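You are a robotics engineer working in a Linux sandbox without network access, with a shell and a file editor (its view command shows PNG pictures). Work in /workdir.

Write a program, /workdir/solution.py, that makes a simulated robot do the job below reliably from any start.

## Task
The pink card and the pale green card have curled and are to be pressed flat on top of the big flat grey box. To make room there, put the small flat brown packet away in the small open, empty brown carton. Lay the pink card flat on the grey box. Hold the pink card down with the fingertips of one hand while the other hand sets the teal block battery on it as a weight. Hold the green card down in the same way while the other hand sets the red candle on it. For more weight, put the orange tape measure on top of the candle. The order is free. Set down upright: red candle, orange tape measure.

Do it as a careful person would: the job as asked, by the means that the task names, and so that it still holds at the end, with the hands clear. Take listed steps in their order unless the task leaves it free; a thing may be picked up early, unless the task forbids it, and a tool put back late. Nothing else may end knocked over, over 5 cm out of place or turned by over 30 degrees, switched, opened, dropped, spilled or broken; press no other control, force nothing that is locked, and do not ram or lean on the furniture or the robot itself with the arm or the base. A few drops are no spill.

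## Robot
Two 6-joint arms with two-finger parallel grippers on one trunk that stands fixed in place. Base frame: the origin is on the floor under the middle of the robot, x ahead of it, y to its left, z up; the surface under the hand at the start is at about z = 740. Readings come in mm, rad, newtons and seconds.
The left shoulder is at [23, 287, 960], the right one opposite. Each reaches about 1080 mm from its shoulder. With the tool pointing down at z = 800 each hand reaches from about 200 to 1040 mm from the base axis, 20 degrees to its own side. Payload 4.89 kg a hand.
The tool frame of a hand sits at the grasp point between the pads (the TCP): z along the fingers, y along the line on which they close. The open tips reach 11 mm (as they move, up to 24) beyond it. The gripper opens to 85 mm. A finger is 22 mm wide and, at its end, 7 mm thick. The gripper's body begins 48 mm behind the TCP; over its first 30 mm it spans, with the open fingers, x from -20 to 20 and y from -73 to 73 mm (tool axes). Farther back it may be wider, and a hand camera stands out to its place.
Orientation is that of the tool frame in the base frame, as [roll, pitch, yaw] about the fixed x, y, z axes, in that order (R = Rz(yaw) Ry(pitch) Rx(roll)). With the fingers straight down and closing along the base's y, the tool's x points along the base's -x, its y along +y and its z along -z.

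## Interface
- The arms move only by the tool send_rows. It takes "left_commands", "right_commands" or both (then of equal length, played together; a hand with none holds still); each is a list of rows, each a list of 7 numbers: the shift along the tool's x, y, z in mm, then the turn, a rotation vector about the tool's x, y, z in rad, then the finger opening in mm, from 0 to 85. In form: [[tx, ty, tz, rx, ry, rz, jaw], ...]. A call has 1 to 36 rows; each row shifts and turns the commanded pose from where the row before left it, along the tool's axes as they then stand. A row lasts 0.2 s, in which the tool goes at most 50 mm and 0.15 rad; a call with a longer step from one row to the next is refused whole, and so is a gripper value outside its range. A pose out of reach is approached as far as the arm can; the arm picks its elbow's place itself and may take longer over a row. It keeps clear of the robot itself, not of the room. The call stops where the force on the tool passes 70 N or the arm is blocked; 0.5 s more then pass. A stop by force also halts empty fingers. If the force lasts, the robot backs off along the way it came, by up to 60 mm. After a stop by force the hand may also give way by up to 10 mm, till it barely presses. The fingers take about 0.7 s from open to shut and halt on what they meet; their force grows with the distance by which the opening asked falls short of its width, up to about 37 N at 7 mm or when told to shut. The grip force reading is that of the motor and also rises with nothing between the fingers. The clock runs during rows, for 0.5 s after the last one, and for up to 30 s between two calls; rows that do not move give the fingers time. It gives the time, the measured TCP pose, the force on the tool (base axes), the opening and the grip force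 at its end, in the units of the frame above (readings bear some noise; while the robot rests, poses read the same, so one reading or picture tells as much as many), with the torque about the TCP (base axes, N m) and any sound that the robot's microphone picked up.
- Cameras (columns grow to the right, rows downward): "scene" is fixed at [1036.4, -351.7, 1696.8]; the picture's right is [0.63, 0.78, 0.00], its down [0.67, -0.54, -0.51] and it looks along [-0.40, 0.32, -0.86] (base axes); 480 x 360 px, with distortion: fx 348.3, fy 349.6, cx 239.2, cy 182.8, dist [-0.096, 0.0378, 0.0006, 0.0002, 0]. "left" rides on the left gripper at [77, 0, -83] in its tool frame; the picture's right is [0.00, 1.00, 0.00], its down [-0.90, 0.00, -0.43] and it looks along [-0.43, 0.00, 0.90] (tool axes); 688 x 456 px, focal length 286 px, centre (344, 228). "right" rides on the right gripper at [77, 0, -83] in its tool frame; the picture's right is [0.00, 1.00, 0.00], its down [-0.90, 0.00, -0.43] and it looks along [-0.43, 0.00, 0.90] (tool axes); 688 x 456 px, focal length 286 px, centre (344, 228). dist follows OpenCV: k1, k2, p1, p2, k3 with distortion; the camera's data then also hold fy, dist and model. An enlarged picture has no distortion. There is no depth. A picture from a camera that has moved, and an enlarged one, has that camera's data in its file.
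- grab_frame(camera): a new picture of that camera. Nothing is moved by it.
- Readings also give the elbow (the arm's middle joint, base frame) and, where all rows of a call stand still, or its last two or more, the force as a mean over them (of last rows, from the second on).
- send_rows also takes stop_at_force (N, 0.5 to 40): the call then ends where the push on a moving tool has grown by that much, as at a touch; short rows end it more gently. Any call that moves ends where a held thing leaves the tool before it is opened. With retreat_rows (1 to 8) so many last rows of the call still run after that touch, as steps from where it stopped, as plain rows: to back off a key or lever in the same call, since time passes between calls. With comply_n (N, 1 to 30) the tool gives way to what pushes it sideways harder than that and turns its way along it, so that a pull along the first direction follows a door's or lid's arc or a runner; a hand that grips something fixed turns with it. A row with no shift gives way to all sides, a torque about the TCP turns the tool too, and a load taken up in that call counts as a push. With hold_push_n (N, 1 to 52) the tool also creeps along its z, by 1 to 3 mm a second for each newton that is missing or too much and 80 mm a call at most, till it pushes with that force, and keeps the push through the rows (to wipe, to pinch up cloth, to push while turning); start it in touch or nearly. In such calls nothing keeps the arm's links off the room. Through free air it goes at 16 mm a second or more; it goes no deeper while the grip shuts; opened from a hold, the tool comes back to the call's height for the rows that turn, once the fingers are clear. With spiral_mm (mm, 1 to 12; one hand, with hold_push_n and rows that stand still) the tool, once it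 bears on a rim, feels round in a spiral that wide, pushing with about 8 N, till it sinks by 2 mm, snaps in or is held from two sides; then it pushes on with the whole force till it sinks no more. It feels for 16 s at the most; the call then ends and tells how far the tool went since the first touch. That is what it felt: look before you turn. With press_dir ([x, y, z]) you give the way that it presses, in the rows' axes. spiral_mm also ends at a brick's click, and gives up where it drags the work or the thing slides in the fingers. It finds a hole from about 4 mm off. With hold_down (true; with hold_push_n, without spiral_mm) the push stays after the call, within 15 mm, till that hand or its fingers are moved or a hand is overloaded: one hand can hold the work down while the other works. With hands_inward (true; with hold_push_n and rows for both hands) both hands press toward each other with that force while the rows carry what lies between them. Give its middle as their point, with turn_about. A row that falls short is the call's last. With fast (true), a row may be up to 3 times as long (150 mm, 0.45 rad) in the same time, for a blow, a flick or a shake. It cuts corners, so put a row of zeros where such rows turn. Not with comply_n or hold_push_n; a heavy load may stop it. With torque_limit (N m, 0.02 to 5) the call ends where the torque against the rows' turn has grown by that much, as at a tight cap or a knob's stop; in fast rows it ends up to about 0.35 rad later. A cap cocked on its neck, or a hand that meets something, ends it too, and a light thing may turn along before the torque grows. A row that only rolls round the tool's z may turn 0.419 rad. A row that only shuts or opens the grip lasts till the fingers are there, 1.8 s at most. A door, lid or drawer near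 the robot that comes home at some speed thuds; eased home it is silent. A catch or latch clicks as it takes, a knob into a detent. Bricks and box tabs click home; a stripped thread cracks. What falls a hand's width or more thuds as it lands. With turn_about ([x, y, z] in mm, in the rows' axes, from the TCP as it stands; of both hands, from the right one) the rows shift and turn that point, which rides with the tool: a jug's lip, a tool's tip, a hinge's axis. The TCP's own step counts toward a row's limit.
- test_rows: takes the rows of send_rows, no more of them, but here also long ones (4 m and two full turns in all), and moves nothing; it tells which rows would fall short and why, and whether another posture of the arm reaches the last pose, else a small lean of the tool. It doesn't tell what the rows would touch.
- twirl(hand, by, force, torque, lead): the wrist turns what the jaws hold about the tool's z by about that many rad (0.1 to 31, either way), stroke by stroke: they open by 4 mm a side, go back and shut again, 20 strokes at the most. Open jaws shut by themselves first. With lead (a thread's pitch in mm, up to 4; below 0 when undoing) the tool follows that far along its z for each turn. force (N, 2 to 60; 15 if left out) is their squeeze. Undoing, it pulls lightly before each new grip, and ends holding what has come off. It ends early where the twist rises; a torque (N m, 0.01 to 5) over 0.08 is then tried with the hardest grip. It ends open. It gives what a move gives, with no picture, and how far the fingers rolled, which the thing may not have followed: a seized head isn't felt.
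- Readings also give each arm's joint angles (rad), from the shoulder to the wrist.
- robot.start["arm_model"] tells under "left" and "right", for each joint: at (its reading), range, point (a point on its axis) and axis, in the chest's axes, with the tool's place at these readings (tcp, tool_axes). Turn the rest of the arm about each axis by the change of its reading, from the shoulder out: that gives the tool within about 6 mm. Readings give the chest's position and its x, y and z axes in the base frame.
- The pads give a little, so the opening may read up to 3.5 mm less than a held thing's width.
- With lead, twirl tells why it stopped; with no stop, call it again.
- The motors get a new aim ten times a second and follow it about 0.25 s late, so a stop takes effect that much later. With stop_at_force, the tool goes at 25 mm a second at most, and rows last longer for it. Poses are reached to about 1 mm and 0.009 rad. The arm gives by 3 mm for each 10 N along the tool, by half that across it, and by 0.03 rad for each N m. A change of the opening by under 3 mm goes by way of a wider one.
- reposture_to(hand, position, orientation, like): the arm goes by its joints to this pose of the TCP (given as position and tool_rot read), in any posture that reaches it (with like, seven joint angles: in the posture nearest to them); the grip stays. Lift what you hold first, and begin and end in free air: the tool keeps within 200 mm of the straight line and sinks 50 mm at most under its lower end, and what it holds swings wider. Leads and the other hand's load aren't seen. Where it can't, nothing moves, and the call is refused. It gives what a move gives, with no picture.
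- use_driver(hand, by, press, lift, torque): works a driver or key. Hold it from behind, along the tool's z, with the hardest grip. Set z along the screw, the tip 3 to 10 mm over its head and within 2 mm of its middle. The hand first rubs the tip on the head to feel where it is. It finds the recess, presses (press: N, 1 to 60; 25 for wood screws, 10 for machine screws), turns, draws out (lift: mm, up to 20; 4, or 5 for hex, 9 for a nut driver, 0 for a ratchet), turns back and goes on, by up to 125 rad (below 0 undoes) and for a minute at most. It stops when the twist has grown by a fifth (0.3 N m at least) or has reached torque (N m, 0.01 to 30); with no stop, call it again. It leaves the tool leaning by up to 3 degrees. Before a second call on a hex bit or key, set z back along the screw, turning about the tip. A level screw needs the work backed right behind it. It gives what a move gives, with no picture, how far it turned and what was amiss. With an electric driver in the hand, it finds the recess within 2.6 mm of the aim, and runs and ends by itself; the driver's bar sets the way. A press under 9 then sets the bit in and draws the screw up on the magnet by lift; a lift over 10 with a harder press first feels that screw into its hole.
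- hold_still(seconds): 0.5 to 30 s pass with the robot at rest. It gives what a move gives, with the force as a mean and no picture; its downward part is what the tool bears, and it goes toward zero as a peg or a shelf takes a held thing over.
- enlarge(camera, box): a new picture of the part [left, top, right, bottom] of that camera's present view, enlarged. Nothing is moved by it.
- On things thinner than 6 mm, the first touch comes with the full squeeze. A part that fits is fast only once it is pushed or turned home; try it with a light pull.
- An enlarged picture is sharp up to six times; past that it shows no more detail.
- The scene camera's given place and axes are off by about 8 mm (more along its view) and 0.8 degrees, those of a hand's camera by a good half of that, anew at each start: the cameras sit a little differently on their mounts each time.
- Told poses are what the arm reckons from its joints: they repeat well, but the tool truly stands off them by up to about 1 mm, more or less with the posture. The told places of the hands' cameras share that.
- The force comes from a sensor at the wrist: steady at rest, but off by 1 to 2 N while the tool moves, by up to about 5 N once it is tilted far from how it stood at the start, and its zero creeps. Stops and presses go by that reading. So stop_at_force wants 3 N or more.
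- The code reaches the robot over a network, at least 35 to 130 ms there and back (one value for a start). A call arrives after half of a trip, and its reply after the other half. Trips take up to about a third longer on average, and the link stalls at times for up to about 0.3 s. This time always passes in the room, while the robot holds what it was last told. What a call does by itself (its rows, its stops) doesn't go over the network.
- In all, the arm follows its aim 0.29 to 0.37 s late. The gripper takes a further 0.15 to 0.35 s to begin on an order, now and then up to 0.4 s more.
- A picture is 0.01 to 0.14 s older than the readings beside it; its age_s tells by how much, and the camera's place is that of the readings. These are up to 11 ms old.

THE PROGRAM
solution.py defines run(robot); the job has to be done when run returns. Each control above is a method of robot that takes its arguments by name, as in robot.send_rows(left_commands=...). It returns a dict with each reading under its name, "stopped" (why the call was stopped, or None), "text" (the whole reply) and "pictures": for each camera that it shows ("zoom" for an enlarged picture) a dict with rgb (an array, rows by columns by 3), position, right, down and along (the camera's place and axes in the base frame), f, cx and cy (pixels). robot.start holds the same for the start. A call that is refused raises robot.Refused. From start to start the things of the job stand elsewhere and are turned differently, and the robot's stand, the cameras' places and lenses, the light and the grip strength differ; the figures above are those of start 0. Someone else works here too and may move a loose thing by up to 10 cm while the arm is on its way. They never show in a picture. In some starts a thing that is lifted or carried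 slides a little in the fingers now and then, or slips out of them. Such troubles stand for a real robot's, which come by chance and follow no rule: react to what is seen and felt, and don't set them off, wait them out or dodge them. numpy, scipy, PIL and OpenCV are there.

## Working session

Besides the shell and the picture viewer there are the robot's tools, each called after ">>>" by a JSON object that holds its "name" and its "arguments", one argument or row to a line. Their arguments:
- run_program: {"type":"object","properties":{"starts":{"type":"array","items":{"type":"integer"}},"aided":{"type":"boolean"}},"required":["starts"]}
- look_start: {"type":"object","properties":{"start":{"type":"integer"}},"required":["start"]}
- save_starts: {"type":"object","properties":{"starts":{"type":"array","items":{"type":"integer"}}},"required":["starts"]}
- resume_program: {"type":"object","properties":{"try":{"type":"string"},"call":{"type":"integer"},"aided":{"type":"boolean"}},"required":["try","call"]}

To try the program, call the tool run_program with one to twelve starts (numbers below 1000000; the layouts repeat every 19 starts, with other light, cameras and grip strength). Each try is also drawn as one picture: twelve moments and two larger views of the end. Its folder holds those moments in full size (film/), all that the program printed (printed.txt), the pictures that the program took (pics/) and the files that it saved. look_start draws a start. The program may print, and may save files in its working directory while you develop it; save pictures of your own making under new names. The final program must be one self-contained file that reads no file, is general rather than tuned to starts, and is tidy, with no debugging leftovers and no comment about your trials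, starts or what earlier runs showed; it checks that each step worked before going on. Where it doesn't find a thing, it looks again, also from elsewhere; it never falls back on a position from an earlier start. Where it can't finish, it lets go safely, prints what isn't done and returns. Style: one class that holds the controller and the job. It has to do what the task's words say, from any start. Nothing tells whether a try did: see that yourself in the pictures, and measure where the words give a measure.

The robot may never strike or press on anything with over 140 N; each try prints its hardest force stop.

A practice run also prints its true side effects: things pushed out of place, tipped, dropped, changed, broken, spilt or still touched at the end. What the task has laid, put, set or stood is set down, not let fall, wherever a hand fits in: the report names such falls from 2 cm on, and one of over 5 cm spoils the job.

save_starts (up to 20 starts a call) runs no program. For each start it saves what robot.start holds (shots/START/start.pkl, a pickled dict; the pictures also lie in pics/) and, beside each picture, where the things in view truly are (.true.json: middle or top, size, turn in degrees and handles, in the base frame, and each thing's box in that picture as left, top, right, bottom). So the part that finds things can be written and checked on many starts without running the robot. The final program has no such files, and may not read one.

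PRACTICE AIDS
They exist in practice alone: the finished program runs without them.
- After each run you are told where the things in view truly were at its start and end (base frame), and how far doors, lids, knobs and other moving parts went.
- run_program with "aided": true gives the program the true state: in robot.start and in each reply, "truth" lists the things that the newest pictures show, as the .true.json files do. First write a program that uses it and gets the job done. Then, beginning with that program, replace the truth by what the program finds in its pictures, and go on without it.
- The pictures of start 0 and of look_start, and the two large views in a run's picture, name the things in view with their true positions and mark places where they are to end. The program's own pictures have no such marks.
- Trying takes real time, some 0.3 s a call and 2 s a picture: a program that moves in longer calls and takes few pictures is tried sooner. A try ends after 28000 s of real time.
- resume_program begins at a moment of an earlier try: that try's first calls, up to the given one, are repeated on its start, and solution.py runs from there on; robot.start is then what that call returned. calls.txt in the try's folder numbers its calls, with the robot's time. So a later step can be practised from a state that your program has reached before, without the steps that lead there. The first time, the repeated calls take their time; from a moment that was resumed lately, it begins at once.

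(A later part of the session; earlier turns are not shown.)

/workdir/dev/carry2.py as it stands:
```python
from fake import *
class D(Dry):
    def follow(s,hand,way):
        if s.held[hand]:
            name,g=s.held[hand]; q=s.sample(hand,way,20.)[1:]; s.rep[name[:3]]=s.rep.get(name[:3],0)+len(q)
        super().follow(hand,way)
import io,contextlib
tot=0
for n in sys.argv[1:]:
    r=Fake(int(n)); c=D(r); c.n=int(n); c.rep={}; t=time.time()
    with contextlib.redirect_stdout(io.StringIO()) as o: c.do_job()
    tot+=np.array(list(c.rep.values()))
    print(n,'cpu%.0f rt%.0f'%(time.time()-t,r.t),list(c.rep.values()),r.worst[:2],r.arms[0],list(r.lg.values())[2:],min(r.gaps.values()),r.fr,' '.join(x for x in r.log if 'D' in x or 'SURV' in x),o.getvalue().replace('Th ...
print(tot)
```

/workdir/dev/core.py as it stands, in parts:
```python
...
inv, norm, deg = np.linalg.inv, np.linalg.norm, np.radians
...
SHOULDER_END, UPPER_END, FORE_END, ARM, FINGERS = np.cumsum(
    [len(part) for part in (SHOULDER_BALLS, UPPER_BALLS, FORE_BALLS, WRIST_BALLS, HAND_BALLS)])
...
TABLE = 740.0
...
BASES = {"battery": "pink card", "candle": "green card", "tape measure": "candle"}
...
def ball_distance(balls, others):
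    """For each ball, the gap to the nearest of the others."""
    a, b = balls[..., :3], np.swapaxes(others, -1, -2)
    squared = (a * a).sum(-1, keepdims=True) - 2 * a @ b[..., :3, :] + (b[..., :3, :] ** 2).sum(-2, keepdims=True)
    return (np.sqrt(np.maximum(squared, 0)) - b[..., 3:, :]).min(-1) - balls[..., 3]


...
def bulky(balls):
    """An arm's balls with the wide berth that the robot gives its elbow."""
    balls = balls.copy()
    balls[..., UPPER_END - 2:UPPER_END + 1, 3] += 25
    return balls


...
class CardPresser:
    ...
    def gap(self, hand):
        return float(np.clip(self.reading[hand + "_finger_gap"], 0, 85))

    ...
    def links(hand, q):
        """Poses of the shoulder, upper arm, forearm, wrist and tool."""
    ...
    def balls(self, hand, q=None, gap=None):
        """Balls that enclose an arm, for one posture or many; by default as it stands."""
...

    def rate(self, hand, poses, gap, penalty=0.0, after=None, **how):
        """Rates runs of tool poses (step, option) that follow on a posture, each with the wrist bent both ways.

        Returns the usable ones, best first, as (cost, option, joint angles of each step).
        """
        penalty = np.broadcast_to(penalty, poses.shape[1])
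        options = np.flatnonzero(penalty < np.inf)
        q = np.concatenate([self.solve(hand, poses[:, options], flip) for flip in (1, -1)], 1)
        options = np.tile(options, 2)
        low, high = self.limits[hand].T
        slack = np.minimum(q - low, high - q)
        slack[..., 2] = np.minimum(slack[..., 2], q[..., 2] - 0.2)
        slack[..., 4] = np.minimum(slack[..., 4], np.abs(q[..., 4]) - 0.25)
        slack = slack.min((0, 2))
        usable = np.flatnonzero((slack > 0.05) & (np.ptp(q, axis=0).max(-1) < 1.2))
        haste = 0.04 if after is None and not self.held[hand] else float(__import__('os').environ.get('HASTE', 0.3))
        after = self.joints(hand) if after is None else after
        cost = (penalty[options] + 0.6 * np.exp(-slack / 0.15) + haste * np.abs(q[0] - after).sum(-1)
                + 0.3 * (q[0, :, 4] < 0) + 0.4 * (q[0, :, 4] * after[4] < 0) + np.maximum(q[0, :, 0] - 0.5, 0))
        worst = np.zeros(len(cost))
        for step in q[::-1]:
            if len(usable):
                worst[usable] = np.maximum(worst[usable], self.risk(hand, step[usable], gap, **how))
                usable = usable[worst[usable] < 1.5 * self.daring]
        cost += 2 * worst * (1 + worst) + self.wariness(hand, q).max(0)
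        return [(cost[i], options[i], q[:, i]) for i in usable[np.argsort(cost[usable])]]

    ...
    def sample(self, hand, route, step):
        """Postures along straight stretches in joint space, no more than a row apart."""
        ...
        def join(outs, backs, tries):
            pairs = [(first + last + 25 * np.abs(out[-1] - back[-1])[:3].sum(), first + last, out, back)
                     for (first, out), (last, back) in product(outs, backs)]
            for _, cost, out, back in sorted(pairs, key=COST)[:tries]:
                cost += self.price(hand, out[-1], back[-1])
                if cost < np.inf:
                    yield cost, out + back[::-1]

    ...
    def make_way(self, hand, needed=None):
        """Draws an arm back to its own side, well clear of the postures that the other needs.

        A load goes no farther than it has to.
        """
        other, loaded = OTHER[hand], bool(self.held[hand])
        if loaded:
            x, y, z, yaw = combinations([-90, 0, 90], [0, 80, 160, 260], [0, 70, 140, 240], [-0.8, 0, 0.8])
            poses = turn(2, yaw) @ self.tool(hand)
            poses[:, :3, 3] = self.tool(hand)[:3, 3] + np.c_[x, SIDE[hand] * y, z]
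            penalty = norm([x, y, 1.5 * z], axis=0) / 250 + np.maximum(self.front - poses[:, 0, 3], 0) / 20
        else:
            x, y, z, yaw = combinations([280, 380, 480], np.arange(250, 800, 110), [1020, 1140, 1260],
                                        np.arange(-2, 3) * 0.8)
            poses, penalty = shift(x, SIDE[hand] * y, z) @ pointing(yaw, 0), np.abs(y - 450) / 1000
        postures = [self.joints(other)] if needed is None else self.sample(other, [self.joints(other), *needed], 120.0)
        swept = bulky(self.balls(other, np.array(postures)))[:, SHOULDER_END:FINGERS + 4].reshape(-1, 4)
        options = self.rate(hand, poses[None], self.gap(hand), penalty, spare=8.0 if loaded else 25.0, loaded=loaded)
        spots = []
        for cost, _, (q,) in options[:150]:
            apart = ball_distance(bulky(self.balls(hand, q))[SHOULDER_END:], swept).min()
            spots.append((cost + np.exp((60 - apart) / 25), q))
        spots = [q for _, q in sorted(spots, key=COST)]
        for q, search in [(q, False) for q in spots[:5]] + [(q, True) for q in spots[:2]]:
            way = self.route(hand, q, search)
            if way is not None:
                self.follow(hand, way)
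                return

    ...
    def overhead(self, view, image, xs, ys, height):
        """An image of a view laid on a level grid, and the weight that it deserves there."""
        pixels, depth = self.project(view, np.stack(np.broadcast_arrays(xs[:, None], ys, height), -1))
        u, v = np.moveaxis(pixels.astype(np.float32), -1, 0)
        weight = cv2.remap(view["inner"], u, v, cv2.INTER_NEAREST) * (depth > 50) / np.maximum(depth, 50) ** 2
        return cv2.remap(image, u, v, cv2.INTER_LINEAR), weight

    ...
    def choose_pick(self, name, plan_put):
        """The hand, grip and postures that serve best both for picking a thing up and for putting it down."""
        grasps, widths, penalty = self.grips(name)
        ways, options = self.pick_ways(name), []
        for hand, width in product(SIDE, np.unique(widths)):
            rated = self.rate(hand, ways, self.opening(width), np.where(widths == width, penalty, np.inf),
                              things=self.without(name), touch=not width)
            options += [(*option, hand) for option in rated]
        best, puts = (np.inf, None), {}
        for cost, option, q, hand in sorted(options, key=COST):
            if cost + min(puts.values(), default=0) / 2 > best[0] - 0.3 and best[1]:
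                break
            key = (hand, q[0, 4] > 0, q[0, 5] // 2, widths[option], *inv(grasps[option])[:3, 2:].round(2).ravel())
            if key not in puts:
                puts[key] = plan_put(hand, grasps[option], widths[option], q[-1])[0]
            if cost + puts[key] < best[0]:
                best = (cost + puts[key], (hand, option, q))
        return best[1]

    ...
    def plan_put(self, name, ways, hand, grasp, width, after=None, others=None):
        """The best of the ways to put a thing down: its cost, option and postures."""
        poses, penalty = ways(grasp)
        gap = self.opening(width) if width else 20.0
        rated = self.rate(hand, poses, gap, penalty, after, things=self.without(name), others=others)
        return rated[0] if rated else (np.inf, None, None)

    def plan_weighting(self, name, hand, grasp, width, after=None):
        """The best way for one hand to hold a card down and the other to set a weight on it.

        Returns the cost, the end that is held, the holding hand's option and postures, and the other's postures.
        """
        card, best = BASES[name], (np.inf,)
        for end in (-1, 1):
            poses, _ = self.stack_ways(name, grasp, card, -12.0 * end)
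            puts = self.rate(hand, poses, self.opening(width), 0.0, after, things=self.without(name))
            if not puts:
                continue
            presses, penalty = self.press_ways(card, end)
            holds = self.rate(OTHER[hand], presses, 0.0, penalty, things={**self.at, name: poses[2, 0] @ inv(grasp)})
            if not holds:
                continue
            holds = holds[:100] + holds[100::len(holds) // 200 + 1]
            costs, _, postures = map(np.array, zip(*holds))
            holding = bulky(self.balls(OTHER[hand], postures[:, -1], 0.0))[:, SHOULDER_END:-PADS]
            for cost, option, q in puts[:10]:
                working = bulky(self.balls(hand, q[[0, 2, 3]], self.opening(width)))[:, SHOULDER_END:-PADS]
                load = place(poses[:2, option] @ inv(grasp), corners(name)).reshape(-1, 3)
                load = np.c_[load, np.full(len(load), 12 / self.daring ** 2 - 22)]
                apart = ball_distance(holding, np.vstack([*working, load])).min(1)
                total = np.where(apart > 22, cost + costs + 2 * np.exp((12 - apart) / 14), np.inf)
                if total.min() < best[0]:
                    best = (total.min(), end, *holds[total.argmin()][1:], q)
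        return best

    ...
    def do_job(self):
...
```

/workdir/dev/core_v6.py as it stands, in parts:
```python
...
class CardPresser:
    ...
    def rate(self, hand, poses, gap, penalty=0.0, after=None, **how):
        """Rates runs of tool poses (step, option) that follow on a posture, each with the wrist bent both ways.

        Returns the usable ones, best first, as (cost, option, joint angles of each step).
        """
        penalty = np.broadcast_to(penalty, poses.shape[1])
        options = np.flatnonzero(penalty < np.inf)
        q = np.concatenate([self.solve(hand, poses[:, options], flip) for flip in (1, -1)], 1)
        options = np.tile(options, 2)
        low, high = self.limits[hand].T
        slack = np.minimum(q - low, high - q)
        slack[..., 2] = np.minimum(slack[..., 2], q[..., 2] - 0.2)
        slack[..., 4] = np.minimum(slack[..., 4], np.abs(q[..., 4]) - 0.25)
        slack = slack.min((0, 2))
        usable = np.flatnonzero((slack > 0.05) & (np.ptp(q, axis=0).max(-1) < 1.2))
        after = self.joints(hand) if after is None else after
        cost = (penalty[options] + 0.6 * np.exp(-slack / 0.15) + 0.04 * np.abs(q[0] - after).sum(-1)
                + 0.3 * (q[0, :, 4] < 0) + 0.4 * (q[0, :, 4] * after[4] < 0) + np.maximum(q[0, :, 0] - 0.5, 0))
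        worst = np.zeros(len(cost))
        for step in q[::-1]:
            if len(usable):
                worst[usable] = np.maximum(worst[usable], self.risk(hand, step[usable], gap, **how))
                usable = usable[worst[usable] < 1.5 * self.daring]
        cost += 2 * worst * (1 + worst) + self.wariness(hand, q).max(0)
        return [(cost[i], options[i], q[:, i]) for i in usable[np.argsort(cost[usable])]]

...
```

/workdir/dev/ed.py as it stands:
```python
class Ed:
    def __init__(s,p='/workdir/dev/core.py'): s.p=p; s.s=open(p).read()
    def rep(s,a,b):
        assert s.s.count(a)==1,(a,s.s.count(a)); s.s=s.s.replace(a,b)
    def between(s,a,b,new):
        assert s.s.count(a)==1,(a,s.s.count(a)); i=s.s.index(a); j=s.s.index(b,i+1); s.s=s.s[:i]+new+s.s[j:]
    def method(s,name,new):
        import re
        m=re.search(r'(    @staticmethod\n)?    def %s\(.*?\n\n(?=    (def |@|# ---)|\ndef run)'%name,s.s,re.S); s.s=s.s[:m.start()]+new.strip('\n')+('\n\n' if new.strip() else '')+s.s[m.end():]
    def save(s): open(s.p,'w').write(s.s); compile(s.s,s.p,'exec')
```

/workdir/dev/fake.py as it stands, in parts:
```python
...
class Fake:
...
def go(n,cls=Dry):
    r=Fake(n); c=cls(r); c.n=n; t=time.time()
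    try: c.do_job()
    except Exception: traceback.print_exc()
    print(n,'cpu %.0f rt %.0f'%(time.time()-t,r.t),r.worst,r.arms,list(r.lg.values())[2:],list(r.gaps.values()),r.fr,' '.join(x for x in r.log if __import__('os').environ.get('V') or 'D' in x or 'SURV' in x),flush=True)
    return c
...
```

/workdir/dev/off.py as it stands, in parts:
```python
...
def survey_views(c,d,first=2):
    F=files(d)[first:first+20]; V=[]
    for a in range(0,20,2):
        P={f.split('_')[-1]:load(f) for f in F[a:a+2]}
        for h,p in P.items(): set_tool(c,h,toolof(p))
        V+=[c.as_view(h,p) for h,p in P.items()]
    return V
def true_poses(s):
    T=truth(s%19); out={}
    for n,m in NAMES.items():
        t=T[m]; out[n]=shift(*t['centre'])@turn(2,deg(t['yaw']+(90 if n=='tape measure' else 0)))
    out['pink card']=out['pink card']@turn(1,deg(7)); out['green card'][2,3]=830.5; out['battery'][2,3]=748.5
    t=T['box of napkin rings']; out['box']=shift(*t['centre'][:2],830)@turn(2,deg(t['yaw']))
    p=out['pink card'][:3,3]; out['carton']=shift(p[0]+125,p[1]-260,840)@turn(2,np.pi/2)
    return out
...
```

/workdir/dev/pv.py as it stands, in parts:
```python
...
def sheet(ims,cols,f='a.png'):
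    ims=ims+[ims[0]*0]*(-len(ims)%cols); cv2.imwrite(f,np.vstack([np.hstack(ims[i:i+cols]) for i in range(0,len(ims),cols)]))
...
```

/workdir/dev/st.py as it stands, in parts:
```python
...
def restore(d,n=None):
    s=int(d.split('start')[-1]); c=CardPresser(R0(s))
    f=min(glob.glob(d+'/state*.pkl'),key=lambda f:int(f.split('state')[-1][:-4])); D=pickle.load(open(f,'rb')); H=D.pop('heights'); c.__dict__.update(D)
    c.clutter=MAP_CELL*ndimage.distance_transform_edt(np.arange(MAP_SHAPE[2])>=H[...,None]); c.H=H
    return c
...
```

```bash
cd /workdir/dev; cat h0.04.txt h0.3.txt; cd ../runs; sed -n 93,140p 017_start107/log.txt | cut -c1-170 | sed 's/ F\[[^]]*\]//' | grep -v watch
```

```text
0 cpu28 rt227 [29, 40, 31, 43, 17] (21, 'sew') 34 [21, 13, 186] 19 -36  
1 cpu50 rt246 [22, 58, 39, 52, 23] (25, 'tin') 30 [18, 14, 163] 19 -49  
2 cpu21 rt243 [37, 12, 29, 41, 15] (18, 'sew') 27 [16, 10, 166] 13 19  
3 cpu19 rt240 [33, 15, 47, 49, 15] (28, 'tin') 25 [19, 11, 38] 15 20  
4 cpu39 rt220 [21, 28, 27, 22, 21] (23, 'sew') 35 [20, 11, 162] 19 7  
5 cpu47 rt238 [24, 19, 34, 52, 14] (11, 'tow') 34 [27, 15, 45] 19 5 R(t7 y97 cu D1.3) 
6 cpu31 rt236 [28, 16, 30, 32, 15] (10, 'sew') 31 [28, 14, 140] 22 20  
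7 cpu49 rt224 [35, 18, 40, 26, 21] (30, 'tin') 32 [19, 20, 55] 19 19  
8 cpu26 rt260 [31, 35, 51, 68, 16] (8, 'tow') 13 [28, 11, 162] 22 -3 L(t52 y97 cu D1.3) R(t50 y-9 cu D1.3) L(t53 y-114 cu D1.3) 
9 cpu30 rt234 [38, 49, 27, 44, 18] (17, 'sew') 34 [20, 14, 163] 16 -56  
[298 290 355 429 175]
10 cpu41 rt245 [42, 11, 31, 70, 14] (24, 'sew') 22 [16, 17, 163] 13 19  
11 cpu42 rt304 [35, 22, 38, 48, 57] (2, 'sew') 23 [21, 21, 184] 19 19 PARKD D[-0. -0.  1.] 
12 cpu26 rt225 [27, 14, 35, 42, 16] (8, 'sew') 27 [16, 13, 124] 17 19  
13 cpu24 rt268 [81, 13, 36, 43, 83] (30, 'tin') 18 [20, 11, 168] 19 19  
14 cpu57 rt239 [83, 21, 35, 43, 22] (16, 'sew') 31 [22, 19, 185] 22 -12  
15 cpu31 rt285 [28, 15, 32, 292, 21] (20, 'sew') 31 [18, 14, 55] 19 -20  
16 cpu34 rt261 [46, 124, 42, 41, 37] (14, 'sew') 32 [22, 20, 126] 13 19  
17 cpu38 rt225 [40, 11, 30, 41, 15] (26, 'sew') 29 [20, 12, 48] 19 19  
18 cpu24 rt218 [28, 15, 31, 29, 17] (12, 'sew') 35 [20, 13, 151] 19 19  
[410 246 310 649 282]
 222.2 #113  weight_card candle
 222.2 #113   take candle .
 222.2 #113    drag candle
 261.5 #115     =travel left <[806.9, 411.0, 886.9] y-150 z[0.44, 0.25, -0.86]> gap 0.0 q[-0.1   0.91  0.86 -0.88 -1.78 -2.77]
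 261.5 #117      =track candle True <[795.3, 399.2, 775.0] y0 z[0.0, 0.0, 1.0]> [0.79]
 261.5 #117     =settle 0.72
 265.3 #120         stop: stopped in row 8 (left hand): the force on the tool changed by as much as was asked; the commanded pose now lies on the row's line, as far along
 267.6 #120      =touch_down -0.28 left <[805.7, 411.0, 836.3] y-150 z[0.44, 0.25, -0.86]> gap 0.0
 270.1 #121     =hold_down left <[776.9, 381.7, 836.4] y-150 z[0.43, 0.25, -0.87]> gap 0.0
 271.4 #122    find candle
 271.4 #122       make_way left [[0.63 1.07 0.75 2.22 1.4  2.76]]
 286.7 #125      =travel right <[712.4, 277.5, 887.1] y60 z[0.21, 0.36, -0.91]> gap 85.0 q[0.63 1.07 0.74 2.22 1.4  2.76]
 286.7 #126     =track candle True <[767.5, 369.0, 775.0] y0 z[0.0, 0.0, 1.0]> [0.40]
 293.9 #127      =travel right <[767.4, 314.6, 900.6] y-90 z[0.0, 0.71, -0.7]> gap 85.0 q[ 0.52  1.34  0.32  2.13  0.91 -0.88]
 293.9 #128     =track candle True <[766.1, 368.8, 775.0] y0 z[0.0, 0.0, 1.0]> [0.76]
 298.4 #129    =travel right <[736.5, 316.5, 856.6] y-120 z[0.35, 0.61, -0.71]> gap 85.0 q[ 0.62  1.18  0.82  2.73  1.28 -0.31]
 298.4 #131     =track candle True <[765.0, 370.0, 775.0] y0 z[0.0, 0.0, 1.0]> [0.59]
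 298.4 #131    =settle 1.57
 305.1 #134    =set_jaw 45.00 right <[762.9, 366.0, 808.2] y-120 z[0.36, 0.62, -0.7]> gap 59.5
 306.9 #135    make_way right A
 320.2 #137   =travel left <[658.8, -45.5, 906.6] y31 z[-0.55, -0.34, -0.76]> gap 0.0 q[ 0.32  0.94  0.82  1.26  1.06 -2.41]
 320.2 #139    =track green card True <[605.1, -53.9, 830.5] y6 z[0.0, 0.0, 1.0]> [0.36]
 320.2 #139   =settle 1.36
 324.0 #142       stop: stopped in row 9 (left hand): the force on the tool changed by as much as was asked; the commanded pose now lies on the row's line, as far along a
 326.4 #142    =touch_down -0.32 left <[658.8, -44.9, 856.4] y31 z[-0.55, -0.33, -0.77]> gap 0.0
 328.3 #143   =hold_down left <[658.9, -44.9, 856.0] y31 z[-0.55, -0.32, -0.77]> gap 0.0
 328.3 #143   carry right . . A
 338.5 #144    =travel right <[589.0, -54.8, 944.7] y171 z[0.7, -0.11, -0.7]> gap 59.1 q[0.58 0.42 1.99 3.05 2.07 0.56]
 338.5 #146     =check_grasp <[593.0, -54.7, 911.4] y-69 z[0.0, -0.0, 1.0]> [0.24]
 338.5 #146    =settle 0.00
 341.8 #149      stop: stopped in row 11 (right hand): the force on the tool changed by as much as was asked; the commanded pose now lies on the row's line, as far along 
 344.6 #149   =touch_down 0.63 right <[588.8, -55.3, 899.9] y171 z[0.71, -0.11, -0.7]> gap 59.1
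 346.2 #150   =set_jaw 84.10 right <[588.7, -55.3, 900.0] y171 z[0.71, -0.11, -0.7]> gap 84.4
 349.7 #154   =track candle True <[594.5, -55.3, 865.9] y-69 z[0.0, 0.0, 1.0]> [0.42]
 349.7 #154   =track green card True <[604.7, -52.3, 830.5] y5 z[0.0, 0.0, 1.0]> [0.48]
 349.7 #154 work_on tape measure . 0
 349.7 #154  top_candle
 349.7 #154   take tape measure .
 353.9 #155    =travel right <[568.9, -207.2, 865.0] y109 z[-0.04, 0.13, -0.99]> gap 60.5 q[0.09 0.33 1.96 2.25 1.44 1.32]
 353.9 #157     =track tape measure True <[566.6, -198.9, 774.0] y108 z[0.0, 0.0, 1.0]> [0.32]
 353.9 #157    =settle 2.62
 360.4 #160    =set_jaw 20.00 right <[566.8, -200.0, 788.5] y108 z[-0.04, 0.13, -0.99]> gap 36.0
 362.3 #161   carry right . .
 362.3 #161     make_way left A
 367.2 #163       stop: stopped in row 12 (right hand): the held thing left the tool; the commanded pose is now the measured one | ['heard: thud']
 371.6 #164     =set_jaw 35.00 right <[576.6, -173.4, 1003.9] y108 z[-0.04, 0.12, -0.99]> gap 35.6
```

```bash
sleep 20; cd /workdir/dev; cat /tmp/bash_jobs.1000/fb1ae577ab51/rc; ps aux | grep carry2 | head -3; cat o1.txt o2.txt
```

```text
0
agent     9824  0.0  0.0   4320  2660 ?        S    06:20   0:00 grep carry2
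0 cpu65 rt267 [29, 16, 73, 45, 16] (31, 'tin') 21 [22, 17, 163] 19 -70  
1 cpu107 rt227 [22, 27, 28, 47, 23] (24, 'sew') 31 [29, 14, 163] 19 14  
2 cpu36 rt230 [37, 11, 27, 32, 15] (29, 'tin') 28 [17, 10, 166] 13 19  
3 cpu58 rt222 [33, 11, 25, 52, 15] (13, 'sew') 25 [25, 12, 38] 12 19  
4 cpu68 rt223 [21, 28, 27, 34, 21] (23, 'sew') 35 [20, 11, 162] 19 7  
5 cpu99 rt233 [24, 17, 32, 37, 14] (11, 'tow') 28 [25, 15, 45] 19 20 R(t7 y97 D1.3) 
6 cpu105 rt230 [27, 18, 30, 41, 15] (10, 'sew') 32 [28, 13, 135] 19 20  
7 cpu51 rt267 [35, 18, 87, 26, 21] (30, 'tin') 26 [23, 20, 55] 18 -131  
8 cpu29 rt257 [36, 16, 35, 68, 16] (8, 'tow') 13 [18, 11, 162] 22 0 L(t52 y97 cu D1.3) R(t50 y-9 cu D1.3) L(t52 y-114 cu D1.3) 
9 cpu106 rt272 [38, 15, 58, 34, 17] (31, 'tin') 21 [23, 23, 45] 16 -69  
[302 177 422 416 173]
10 cpu84 rt247 [42, 11, 31, 58, 17] (24, 'sew') 22 [16, 17, 163] 13 19  
11 cpu52 rt296 [35, 24, 37, 42, 53] (2, 'sew') 20 [20, 21, 185] 12 19 PARKD D[-0. -0.  1.] 
12 cpu41 rt244 [27, 14, 63, 36, 16] (8, 'sew') 30 [18, 15, 127] 18 -68  
13 cpu33 rt256 [42, 14, 35, 43, 26] (30, 'tin') 18 [21, 11, 162] 27 19  
14 cpu96 rt246 [36, 21, 77, 32, 22] (13, 'sew') 32 [21, 19, 185] 22 -68  
15 cpu52 rt269 [28, 15, 71, 126, 21] (16, 'sew') 31 [21, 13, 55] 19 -68  
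16 cpu42 rt247 [46, 23, 41, 31, 21] (27, 'tin') 35 [21, 20, 100] 13 19  
17 cpu86 rt223 [30, 11, 30, 41, 15] (26, 'sew') 29 [20, 12, 48] 19 19  
18 cpu86 rt243 [28, 15, 57, 35, 17] (27, 'sew') 26 [20, 13, 151] 19 -70  
[314 148 442 444 208]
```

```bash
cd /workdir/dev; cat > carry3.py <<'E'
from fake import *
class D(Dry):
    def follow(s,hand,way):
        if s.held[hand] and s.held[hand][0] in SHOW:
            name,g=s.held[hand]; q=s.sample(hand,way,20.)[1:]; p=(s.links(hand,q)[-1]@inv(g))[:,:3,3]
            print('  ',name[:4],hand[0],traceback.extract_stack()[-2].name,'n%d z%d x%d'%(len(q),p[:,2].max()-740,p[:,0].min()-s.front),' > '.join(str(w.round(1)) for w in way))
        super().follow(hand,way)
    def due(s,n): return n in ONLY and super().due(n)
    def inspect(s): pass
ONLY=__import__('os').environ.get('ONLY','packet,pink card,battery,candle').split(','); SHOW=__import__('os').environ.get('SHOW','battery,candle').split(',')
for n in sys.argv[1:]:
    r=Fake(int(n)); c=D(r); c.n=int(n); print(n); c.do_job()
E
export OMP_NUM_THREADS=1; (ONLY="packet,pink card,battery" python3 carry3.py 0 7 > o1.txt 2>&1 & SRC=11 python3 carry3.py 15 > o2.txt 2>&1; wait; cat o1.txt o2.txt)
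```

```text
0
   batt r make_way n21 z212 x-70 [0.9 1.1 0.7 1.7 1.5 0.3] > [0.9 1.  0.6 1.5 1.5 0.3] > [0.7 0.2 1.8 1.9 1.5 0.9]
   batt r travel n52 z589 x-67 [0.7 0.2 1.8 1.9 1.5 0.9] > [0.7 0.2 1.6 1.8 1.5 0.9] > [ 0.4  0.4  0.6  0.8  1.6 -0.6] > [ 0.4  1.1  0.6  1.5  1.6 -0.6]
Not in place: candle, tape measure
7
   batt r make_way n24 z207 x-68 [1.  1.2 0.5 1.6 1.6 2.6] > [1.  1.2 0.4 1.4 1.6 2.6] > [0.9 0.3 1.7 2.  1.7 1.7] > [0.9 0.4 1.8 2.2 1.7 1.7]
   batt r travel n63 z567 x-131 [0.9 0.4 1.8 2.2 1.7 1.7] > [0.9 0.  2.1 2.1 1.7 1.6] > [0.4 0.2 0.8 0.9 1.6 2.9] > [0.4 0.9 0.8 1.6 1.6 2.9]
Not in place: candle, tape measure
15
   batt r make_way n22 z150 x-68 [1.  1.2 0.5 1.6 1.6 2.6] > [1.  1.2 0.4 1.4 1.6 2.6] > [0.9 0.4 1.8 2.2 1.7 1.7]
   batt r make_way n16 z273 x-57 [0.9 0.4 1.8 2.2 1.7 1.7] > [ 0.4 -0.1  2.   1.9  1.7  1.2]
   batt r travel n33 z337 x35 [ 0.4 -0.1  2.   1.9  1.7  1.2] > [0.5 0.9 0.5 1.2 1.6 2.8] > [0.5 0.9 0.9 1.6 1.6 2.8]
   cand r make_way n97 z141 x248 [0.6 1.3 0.5 2.2 1.3 2.6] > [0.6 1.1 0.7 2.2 1.3 2.6] > [ 0.7  0.9  1.2  2.6  1.7 -2.9]
   cand r make_way n20 z329 x159 [ 0.7  0.9  1.2  2.6  1.7 -2.9] > [ 0.7  0.8  1.2  2.5  1.7 -2.9] > [ 0.6  0.2  1.6  2.2  2.  -2.2]
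   cand r travel n9 z312 x164 [ 0.6  0.2  1.6  2.2  2.  -2.2] > [ 0.5  0.4  1.9  2.8  1.8 -2.7]
Not in place: tape measure
```

```bash
cd /workdir/dev; cp core_v6.py core.py; python3 - <<'E'
from ed import *
e=Ed()
e.rep("def rate(self, hand, poses, gap, penalty=0.0, after=None, **how):","def rate(self, hand, poses, gap, penalty=0.0, after=None, haste=0.04, **how):")
e.rep('''        Returns the usable ones, best first, as (cost, option, joint angles of each step).
''','''        Haste is the cost of each rad to go. Returns the usable runs, best first, as (cost, option, postures).
''')
e.rep("+ 0.04 * np.abs(q[0] - after).sum(-1)","+ haste * np.abs(q[0] - after).sum(-1)")
e.rep("*inv(grasps[option])[:3, 2:].round(2).ravel())","*inv(grasps[option])[:3, 2 * (name in BASES):].round(2).ravel())")
e.rep("            key = (hand, q[0, 4] > 0, widths[option], *inv(grasps[option])[:3, 2 * (name in BASES):].round(2).ravel())\n",
"""            hold = inv(grasps[option])[:3, 2 if name in BASES else 0:]
            key = (hand, q[0, 4] > 0, widths[option], *hold.round(2).ravel())
""")
e.rep("rated = self.rate(hand, poses, gap, penalty, after, things=","rated = self.rate(hand, poses, gap, penalty, after, haste=0.3, things=")
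e.rep('''        options = self.rate(hand, poses[None], self.gap(hand), penalty, spare=8.0 if loaded else 25.0, loaded=loaded)
''','''        how = dict(haste=0.5, spare=8.0, loaded=True) if loaded else dict(spare=25.0)
        options = self.rate(hand, poses[None], self.gap(hand), penalty, **how)
''')
e.save()
E
export OMP_NUM_THREADS=1; (python3 carry2.py 0 1 2 3 4 5 6 7 8 9 > o1.txt 2>&1 & SRC=11 python3 carry2.py 10 11 12 13 14 15 16 17 18 > o2.txt 2>&1; wait; cat o1.txt o2.txt)
```

```text
0 cpu33 rt238 [29, 16, 26, 51, 17] (8, 'sew') 21 [21, 13, 186] 19 19  
1 cpu28 rt226 [22, 27, 28, 43, 23] (24, 'sew') 31 [29, 14, 163] 19 5  
2 cpu21 rt230 [37, 11, 27, 32, 15] (29, 'tin') 28 [17, 10, 166] 13 19  
3 cpu27 rt224 [33, 11, 28, 52, 15] (28, 'tow') 22 [16, 12, 38] 12 19  
4 cpu36 rt223 [21, 28, 27, 34, 21] (23, 'sew') 35 [20, 11, 162] 19 7  
5 cpu46 rt242 [24, 17, 56, 37, 14] (11, 'tow') 28 [21, 15, 45] 19 -8 R(t7 y97 D1.3) 
6 cpu28 rt227 [27, 18, 30, 28, 15] (10, 'sew') 32 [28, 14, 134] 19 20  
7 cpu44 rt229 [35, 18, 40, 35, 21] (30, 'tin') 26 [19, 20, 55] 17 19  
8 cpu28 rt259 [36, 16, 30, 68, 16] (8, 'tow') 13 [19, 11, 162] 22 -2 L(t52 y97 cu D1.3) R(t50 y-9 cu D1.3) L(t52 y-114 cu D1.3) 
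9 cpu36 rt258 [38, 15, 58, 44, 18] (31, 'tin') 21 [23, 14, 163] 16 -69  
[302 177 350 424 175]
10 cpu32 rt245 [42, 11, 31, 70, 14] (24, 'sew') 22 [16, 17, 163] 13 19  
11 cpu34 rt296 [35, 24, 37, 42, 53] (2, 'sew') 20 [20, 21, 185] 12 19 PARKD D[-0. -0.  1.] 
12 cpu25 rt225 [27, 14, 35, 42, 16] (8, 'sew') 27 [16, 13, 124] 17 19  
13 cpu17 rt256 [42, 14, 35, 43, 26] (30, 'tin') 18 [21, 11, 162] 27 19  
14 cpu48 rt230 [36, 21, 35, 43, 22] (16, 'sew') 31 [22, 19, 185] 22 -12  
15 cpu30 rt250 [28, 15, 32, 133, 21] (20, 'sew') 27 [18, 14, 55] 11 -20  
16 cpu30 rt248 [46, 23, 41, 31, 21] (27, 'tin') 35 [21, 20, 100] 13 19  
17 cpu39 rt223 [30, 11, 30, 41, 15] (26, 'sew') 29 [20, 12, 48] 19 19  
18 cpu26 rt218 [28, 15, 31, 29, 17] (12, 'sew') 35 [20, 13, 151] 19 19  
[314 148 307 474 205]
```

```bash
cd /workdir/dev; python3 - <<'E'
from ed import *
e=Ed()
e.rep('''        card, best = BASES[name], (np.inf,)
''','''        card, best = BASES[name], (np.inf,)
        waiting = bulky(self.balls(hand, after))[SHOULDER_END:]
''')
e.rep('''            for cost, option, q in puts[:10]:
''','''            costs += 1.0 * (ball_distance(holding, waiting).min(1) < 40)
            for cost, option, q in puts[:10]:
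''')
e.save()
E
export OMP_NUM_THREADS=1; (python3 carry2.py 0 1 2 3 4 5 6 7 8 9 > o1.txt 2>&1 & SRC=11 python3 carry2.py 10 11 12 13 14 15 16 17 18 > o2.txt 2>&1; wait; cat o1.txt o2.txt)
```

```text
0 cpu44 rt229 [29, 16, 26, 42, 16] (8, 'sew') 21 [21, 14, 52] 19 19  
1 cpu38 rt214 [22, 27, 28, 31, 22] (24, 'sew') 25 [29, 13, 163] 19 14  
2 cpu28 rt229 [37, 11, 27, 65, 16] (29, 'tin') 28 [17, 10, 197] 11 19  
3 cpu46 rt224 [33, 11, 28, 52, 15] (28, 'tow') 22 [16, 12, 38] 12 19  
4 cpu47 rt230 [21, 28, 27, 41, 19] (19, 'sew') 35 [20, 13, 162] 19 7  
5 cpu60 rt237 [24, 17, 56, 27, 14] (11, 'tow') 28 [21, 13, 111] 19 -8 R(t7 y97 D1.3) 
6 cpu29 rt227 [27, 18, 30, 28, 15] (10, 'sew') 32 [28, 14, 134] 19 20  
7 cpu54 rt222 [35, 18, 40, 11, 22] (30, 'tin') 26 [19, 13, 164] 19 19  
8 cpu26 rt259 [36, 16, 30, 68, 16] (8, 'tow') 13 [19, 11, 162] 22 -2 L(t52 y97 cu D1.3) R(t50 y-9 cu D1.3) L(t52 y-114 cu D1.3) 
9 cpu29 rt234 [38, 15, 31, 44, 18] (12, 'sew') 21 [21, 14, 163] 16 19  
[302 177 323 409 173]
10 cpu34 rt245 [42, 11, 31, 70, 14] (24, 'sew') 22 [16, 17, 163] 13 19  
11 cpu39 rt296 [35, 24, 37, 42, 53] (2, 'sew') 20 [20, 21, 185] 12 19 PARKD D[-0. -0.  1.] 
12 cpu27 rt225 [27, 14, 35, 42, 16] (8, 'sew') 27 [16, 13, 124] 17 19  
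13 cpu19 rt262 [42, 14, 35, 78, 31] (30, 'tin') 23 [21, 13, 164] 27 19  
14 cpu50 rt230 [36, 21, 35, 43, 22] (13, 'sew') 31 [22, 19, 44] 22 -12  
15 cpu29 rt223 [28, 15, 32, 39, 20] (20, 'sew') 33 [18, 15, 163] 19 -20  
16 cpu36 rt248 [46, 23, 41, 31, 21] (27, 'tin') 35 [21, 20, 100] 13 19  
17 cpu72 rt233 [30, 11, 30, 61, 14] (26, 'sew') 29 [20, 11, 130] 19 19  
18 cpu33 rt219 [28, 15, 31, 47, 17] (12, 'sew') 35 [20, 14, 47] 19 19  
[314 148 307 453 208]
```

```bash
cd /workdir/dev; cp core.py core_v7.py; cat > edge.py <<'E'
from pv import *
ims=[]
for d in sorted(glob.glob('../runs/01[37]*')):
    c=restore(d); V=survey_views(c,d); s=int(d.split('start')[-1]); tx=true_poses(s)['pink card'][0,3]
    xs,ys=np.arange(180,c.front+60,2.0),c.centre[1]+np.arange(-600,500,4.0)
    laid=[c.overhead(v,np.log(v['rgb'].astype(np.float32)/c.white[v['hand']]+0.1).astype(np.float32),xs,ys,TABLE) for v in V]
    W=sum(w for _,w in laid)+1e-9
    steps=sum(np.gradient(cv2.GaussianBlur(im,(0,0),1.0),axis=0)*w[...,None] for im,w in laid)/W[...,None]
    prof=np.median(norm(cv2.blur(steps.astype(np.float32),(15,1)),axis=-1),1)
    k=prof.argmax(); rest=prof[np.abs(xs-xs[k])>12].max()
    print(s,s%19,'edge',xs[k],'tin-edge',tx-xs[k],'front-edge %.0f'%(c.front-xs[k]),'%.3f %.3f'%(prof[k],rest),flush=True)
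    if len(ims)<8 and s%3==0:
        im=np.exp(sum(im*w[...,None] for im,w in laid)/W[...,None])-0.1; im=cv2.resize(np.clip(im*150,0,255).astype(np.uint8)[:,:,::-1],None,fx=2,fy=1); im[k,::8]=(0,0,255); ims.append(cv2.copyMakeBorder(im,0,240-len(im),0,0,0)[::-1,::-1])
sheet(ims,2)
E
python3 edge.py
```

```text
76 0 edge 378.0 tin-edge 107.0 front-edge 52 0.172 0.026
79 3 edge 330.0 tin-edge 105.0 front-edge 82 0.213 0.024
81 5 edge 430.0 tin-edge 105.0 front-edge 74 0.250 0.027
82 6 edge 330.0 tin-edge 105.0 front-edge 63 0.106 0.020
84 8 edge 328.0 tin-edge 107.0 front-edge 72 0.184 0.017
86 10 edge 380.0 tin-edge 105.0 front-edge 71 0.241 0.023
87 11 edge 328.0 tin-edge 107.0 front-edge 72 0.132 0.018
89 13 edge 526.0 tin-edge 109.0 front-edge 72 0.242 0.025
91 15 edge 330.0 tin-edge 105.0 front-edge 70 0.133 0.022
92 16 edge 280.0 tin-edge 105.0 front-edge 71 0.174 0.019
93 17 edge 330.0 tin-edge 105.0 front-edge 70 0.141 0.021
94 18 edge 330.0 tin-edge 105.0 front-edge 75 0.159 0.015
100 5 edge 430.0 tin-edge 105.0 front-edge 73 0.187 0.024
102 7 edge 332.0 tin-edge 103.0 front-edge 70 0.171 0.023
103 8 edge 328.0 tin-edge 107.0 front-edge 72 0.233 0.026
104 9 edge 380.0 tin-edge 105.0 front-edge 71 0.279 0.026
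106 11 edge 330.0 tin-edge 105.0 front-edge 69 0.141 0.019
107 12 edge 330.0 tin-edge 105.0 front-edge 70 0.141 0.019
109 14 edge 280.0 tin-edge 105.0 front-edge 71 0.149 0.027
111 16 edge 278.0 tin-edge 107.0 front-edge 71 0.113 0.023
113 18 edge 330.0 tin-edge 105.0 front-edge 75 0.136 0.020
96 1 edge 278.0 tin-edge 107.0 front-edge 73 0.195 0.017
97 2 edge 380.0 tin-edge 105.0 front-edge 71 0.283 0.029
99 4 edge 280.0 tin-edge 105.0 front-edge 81 0.132 0.027
```

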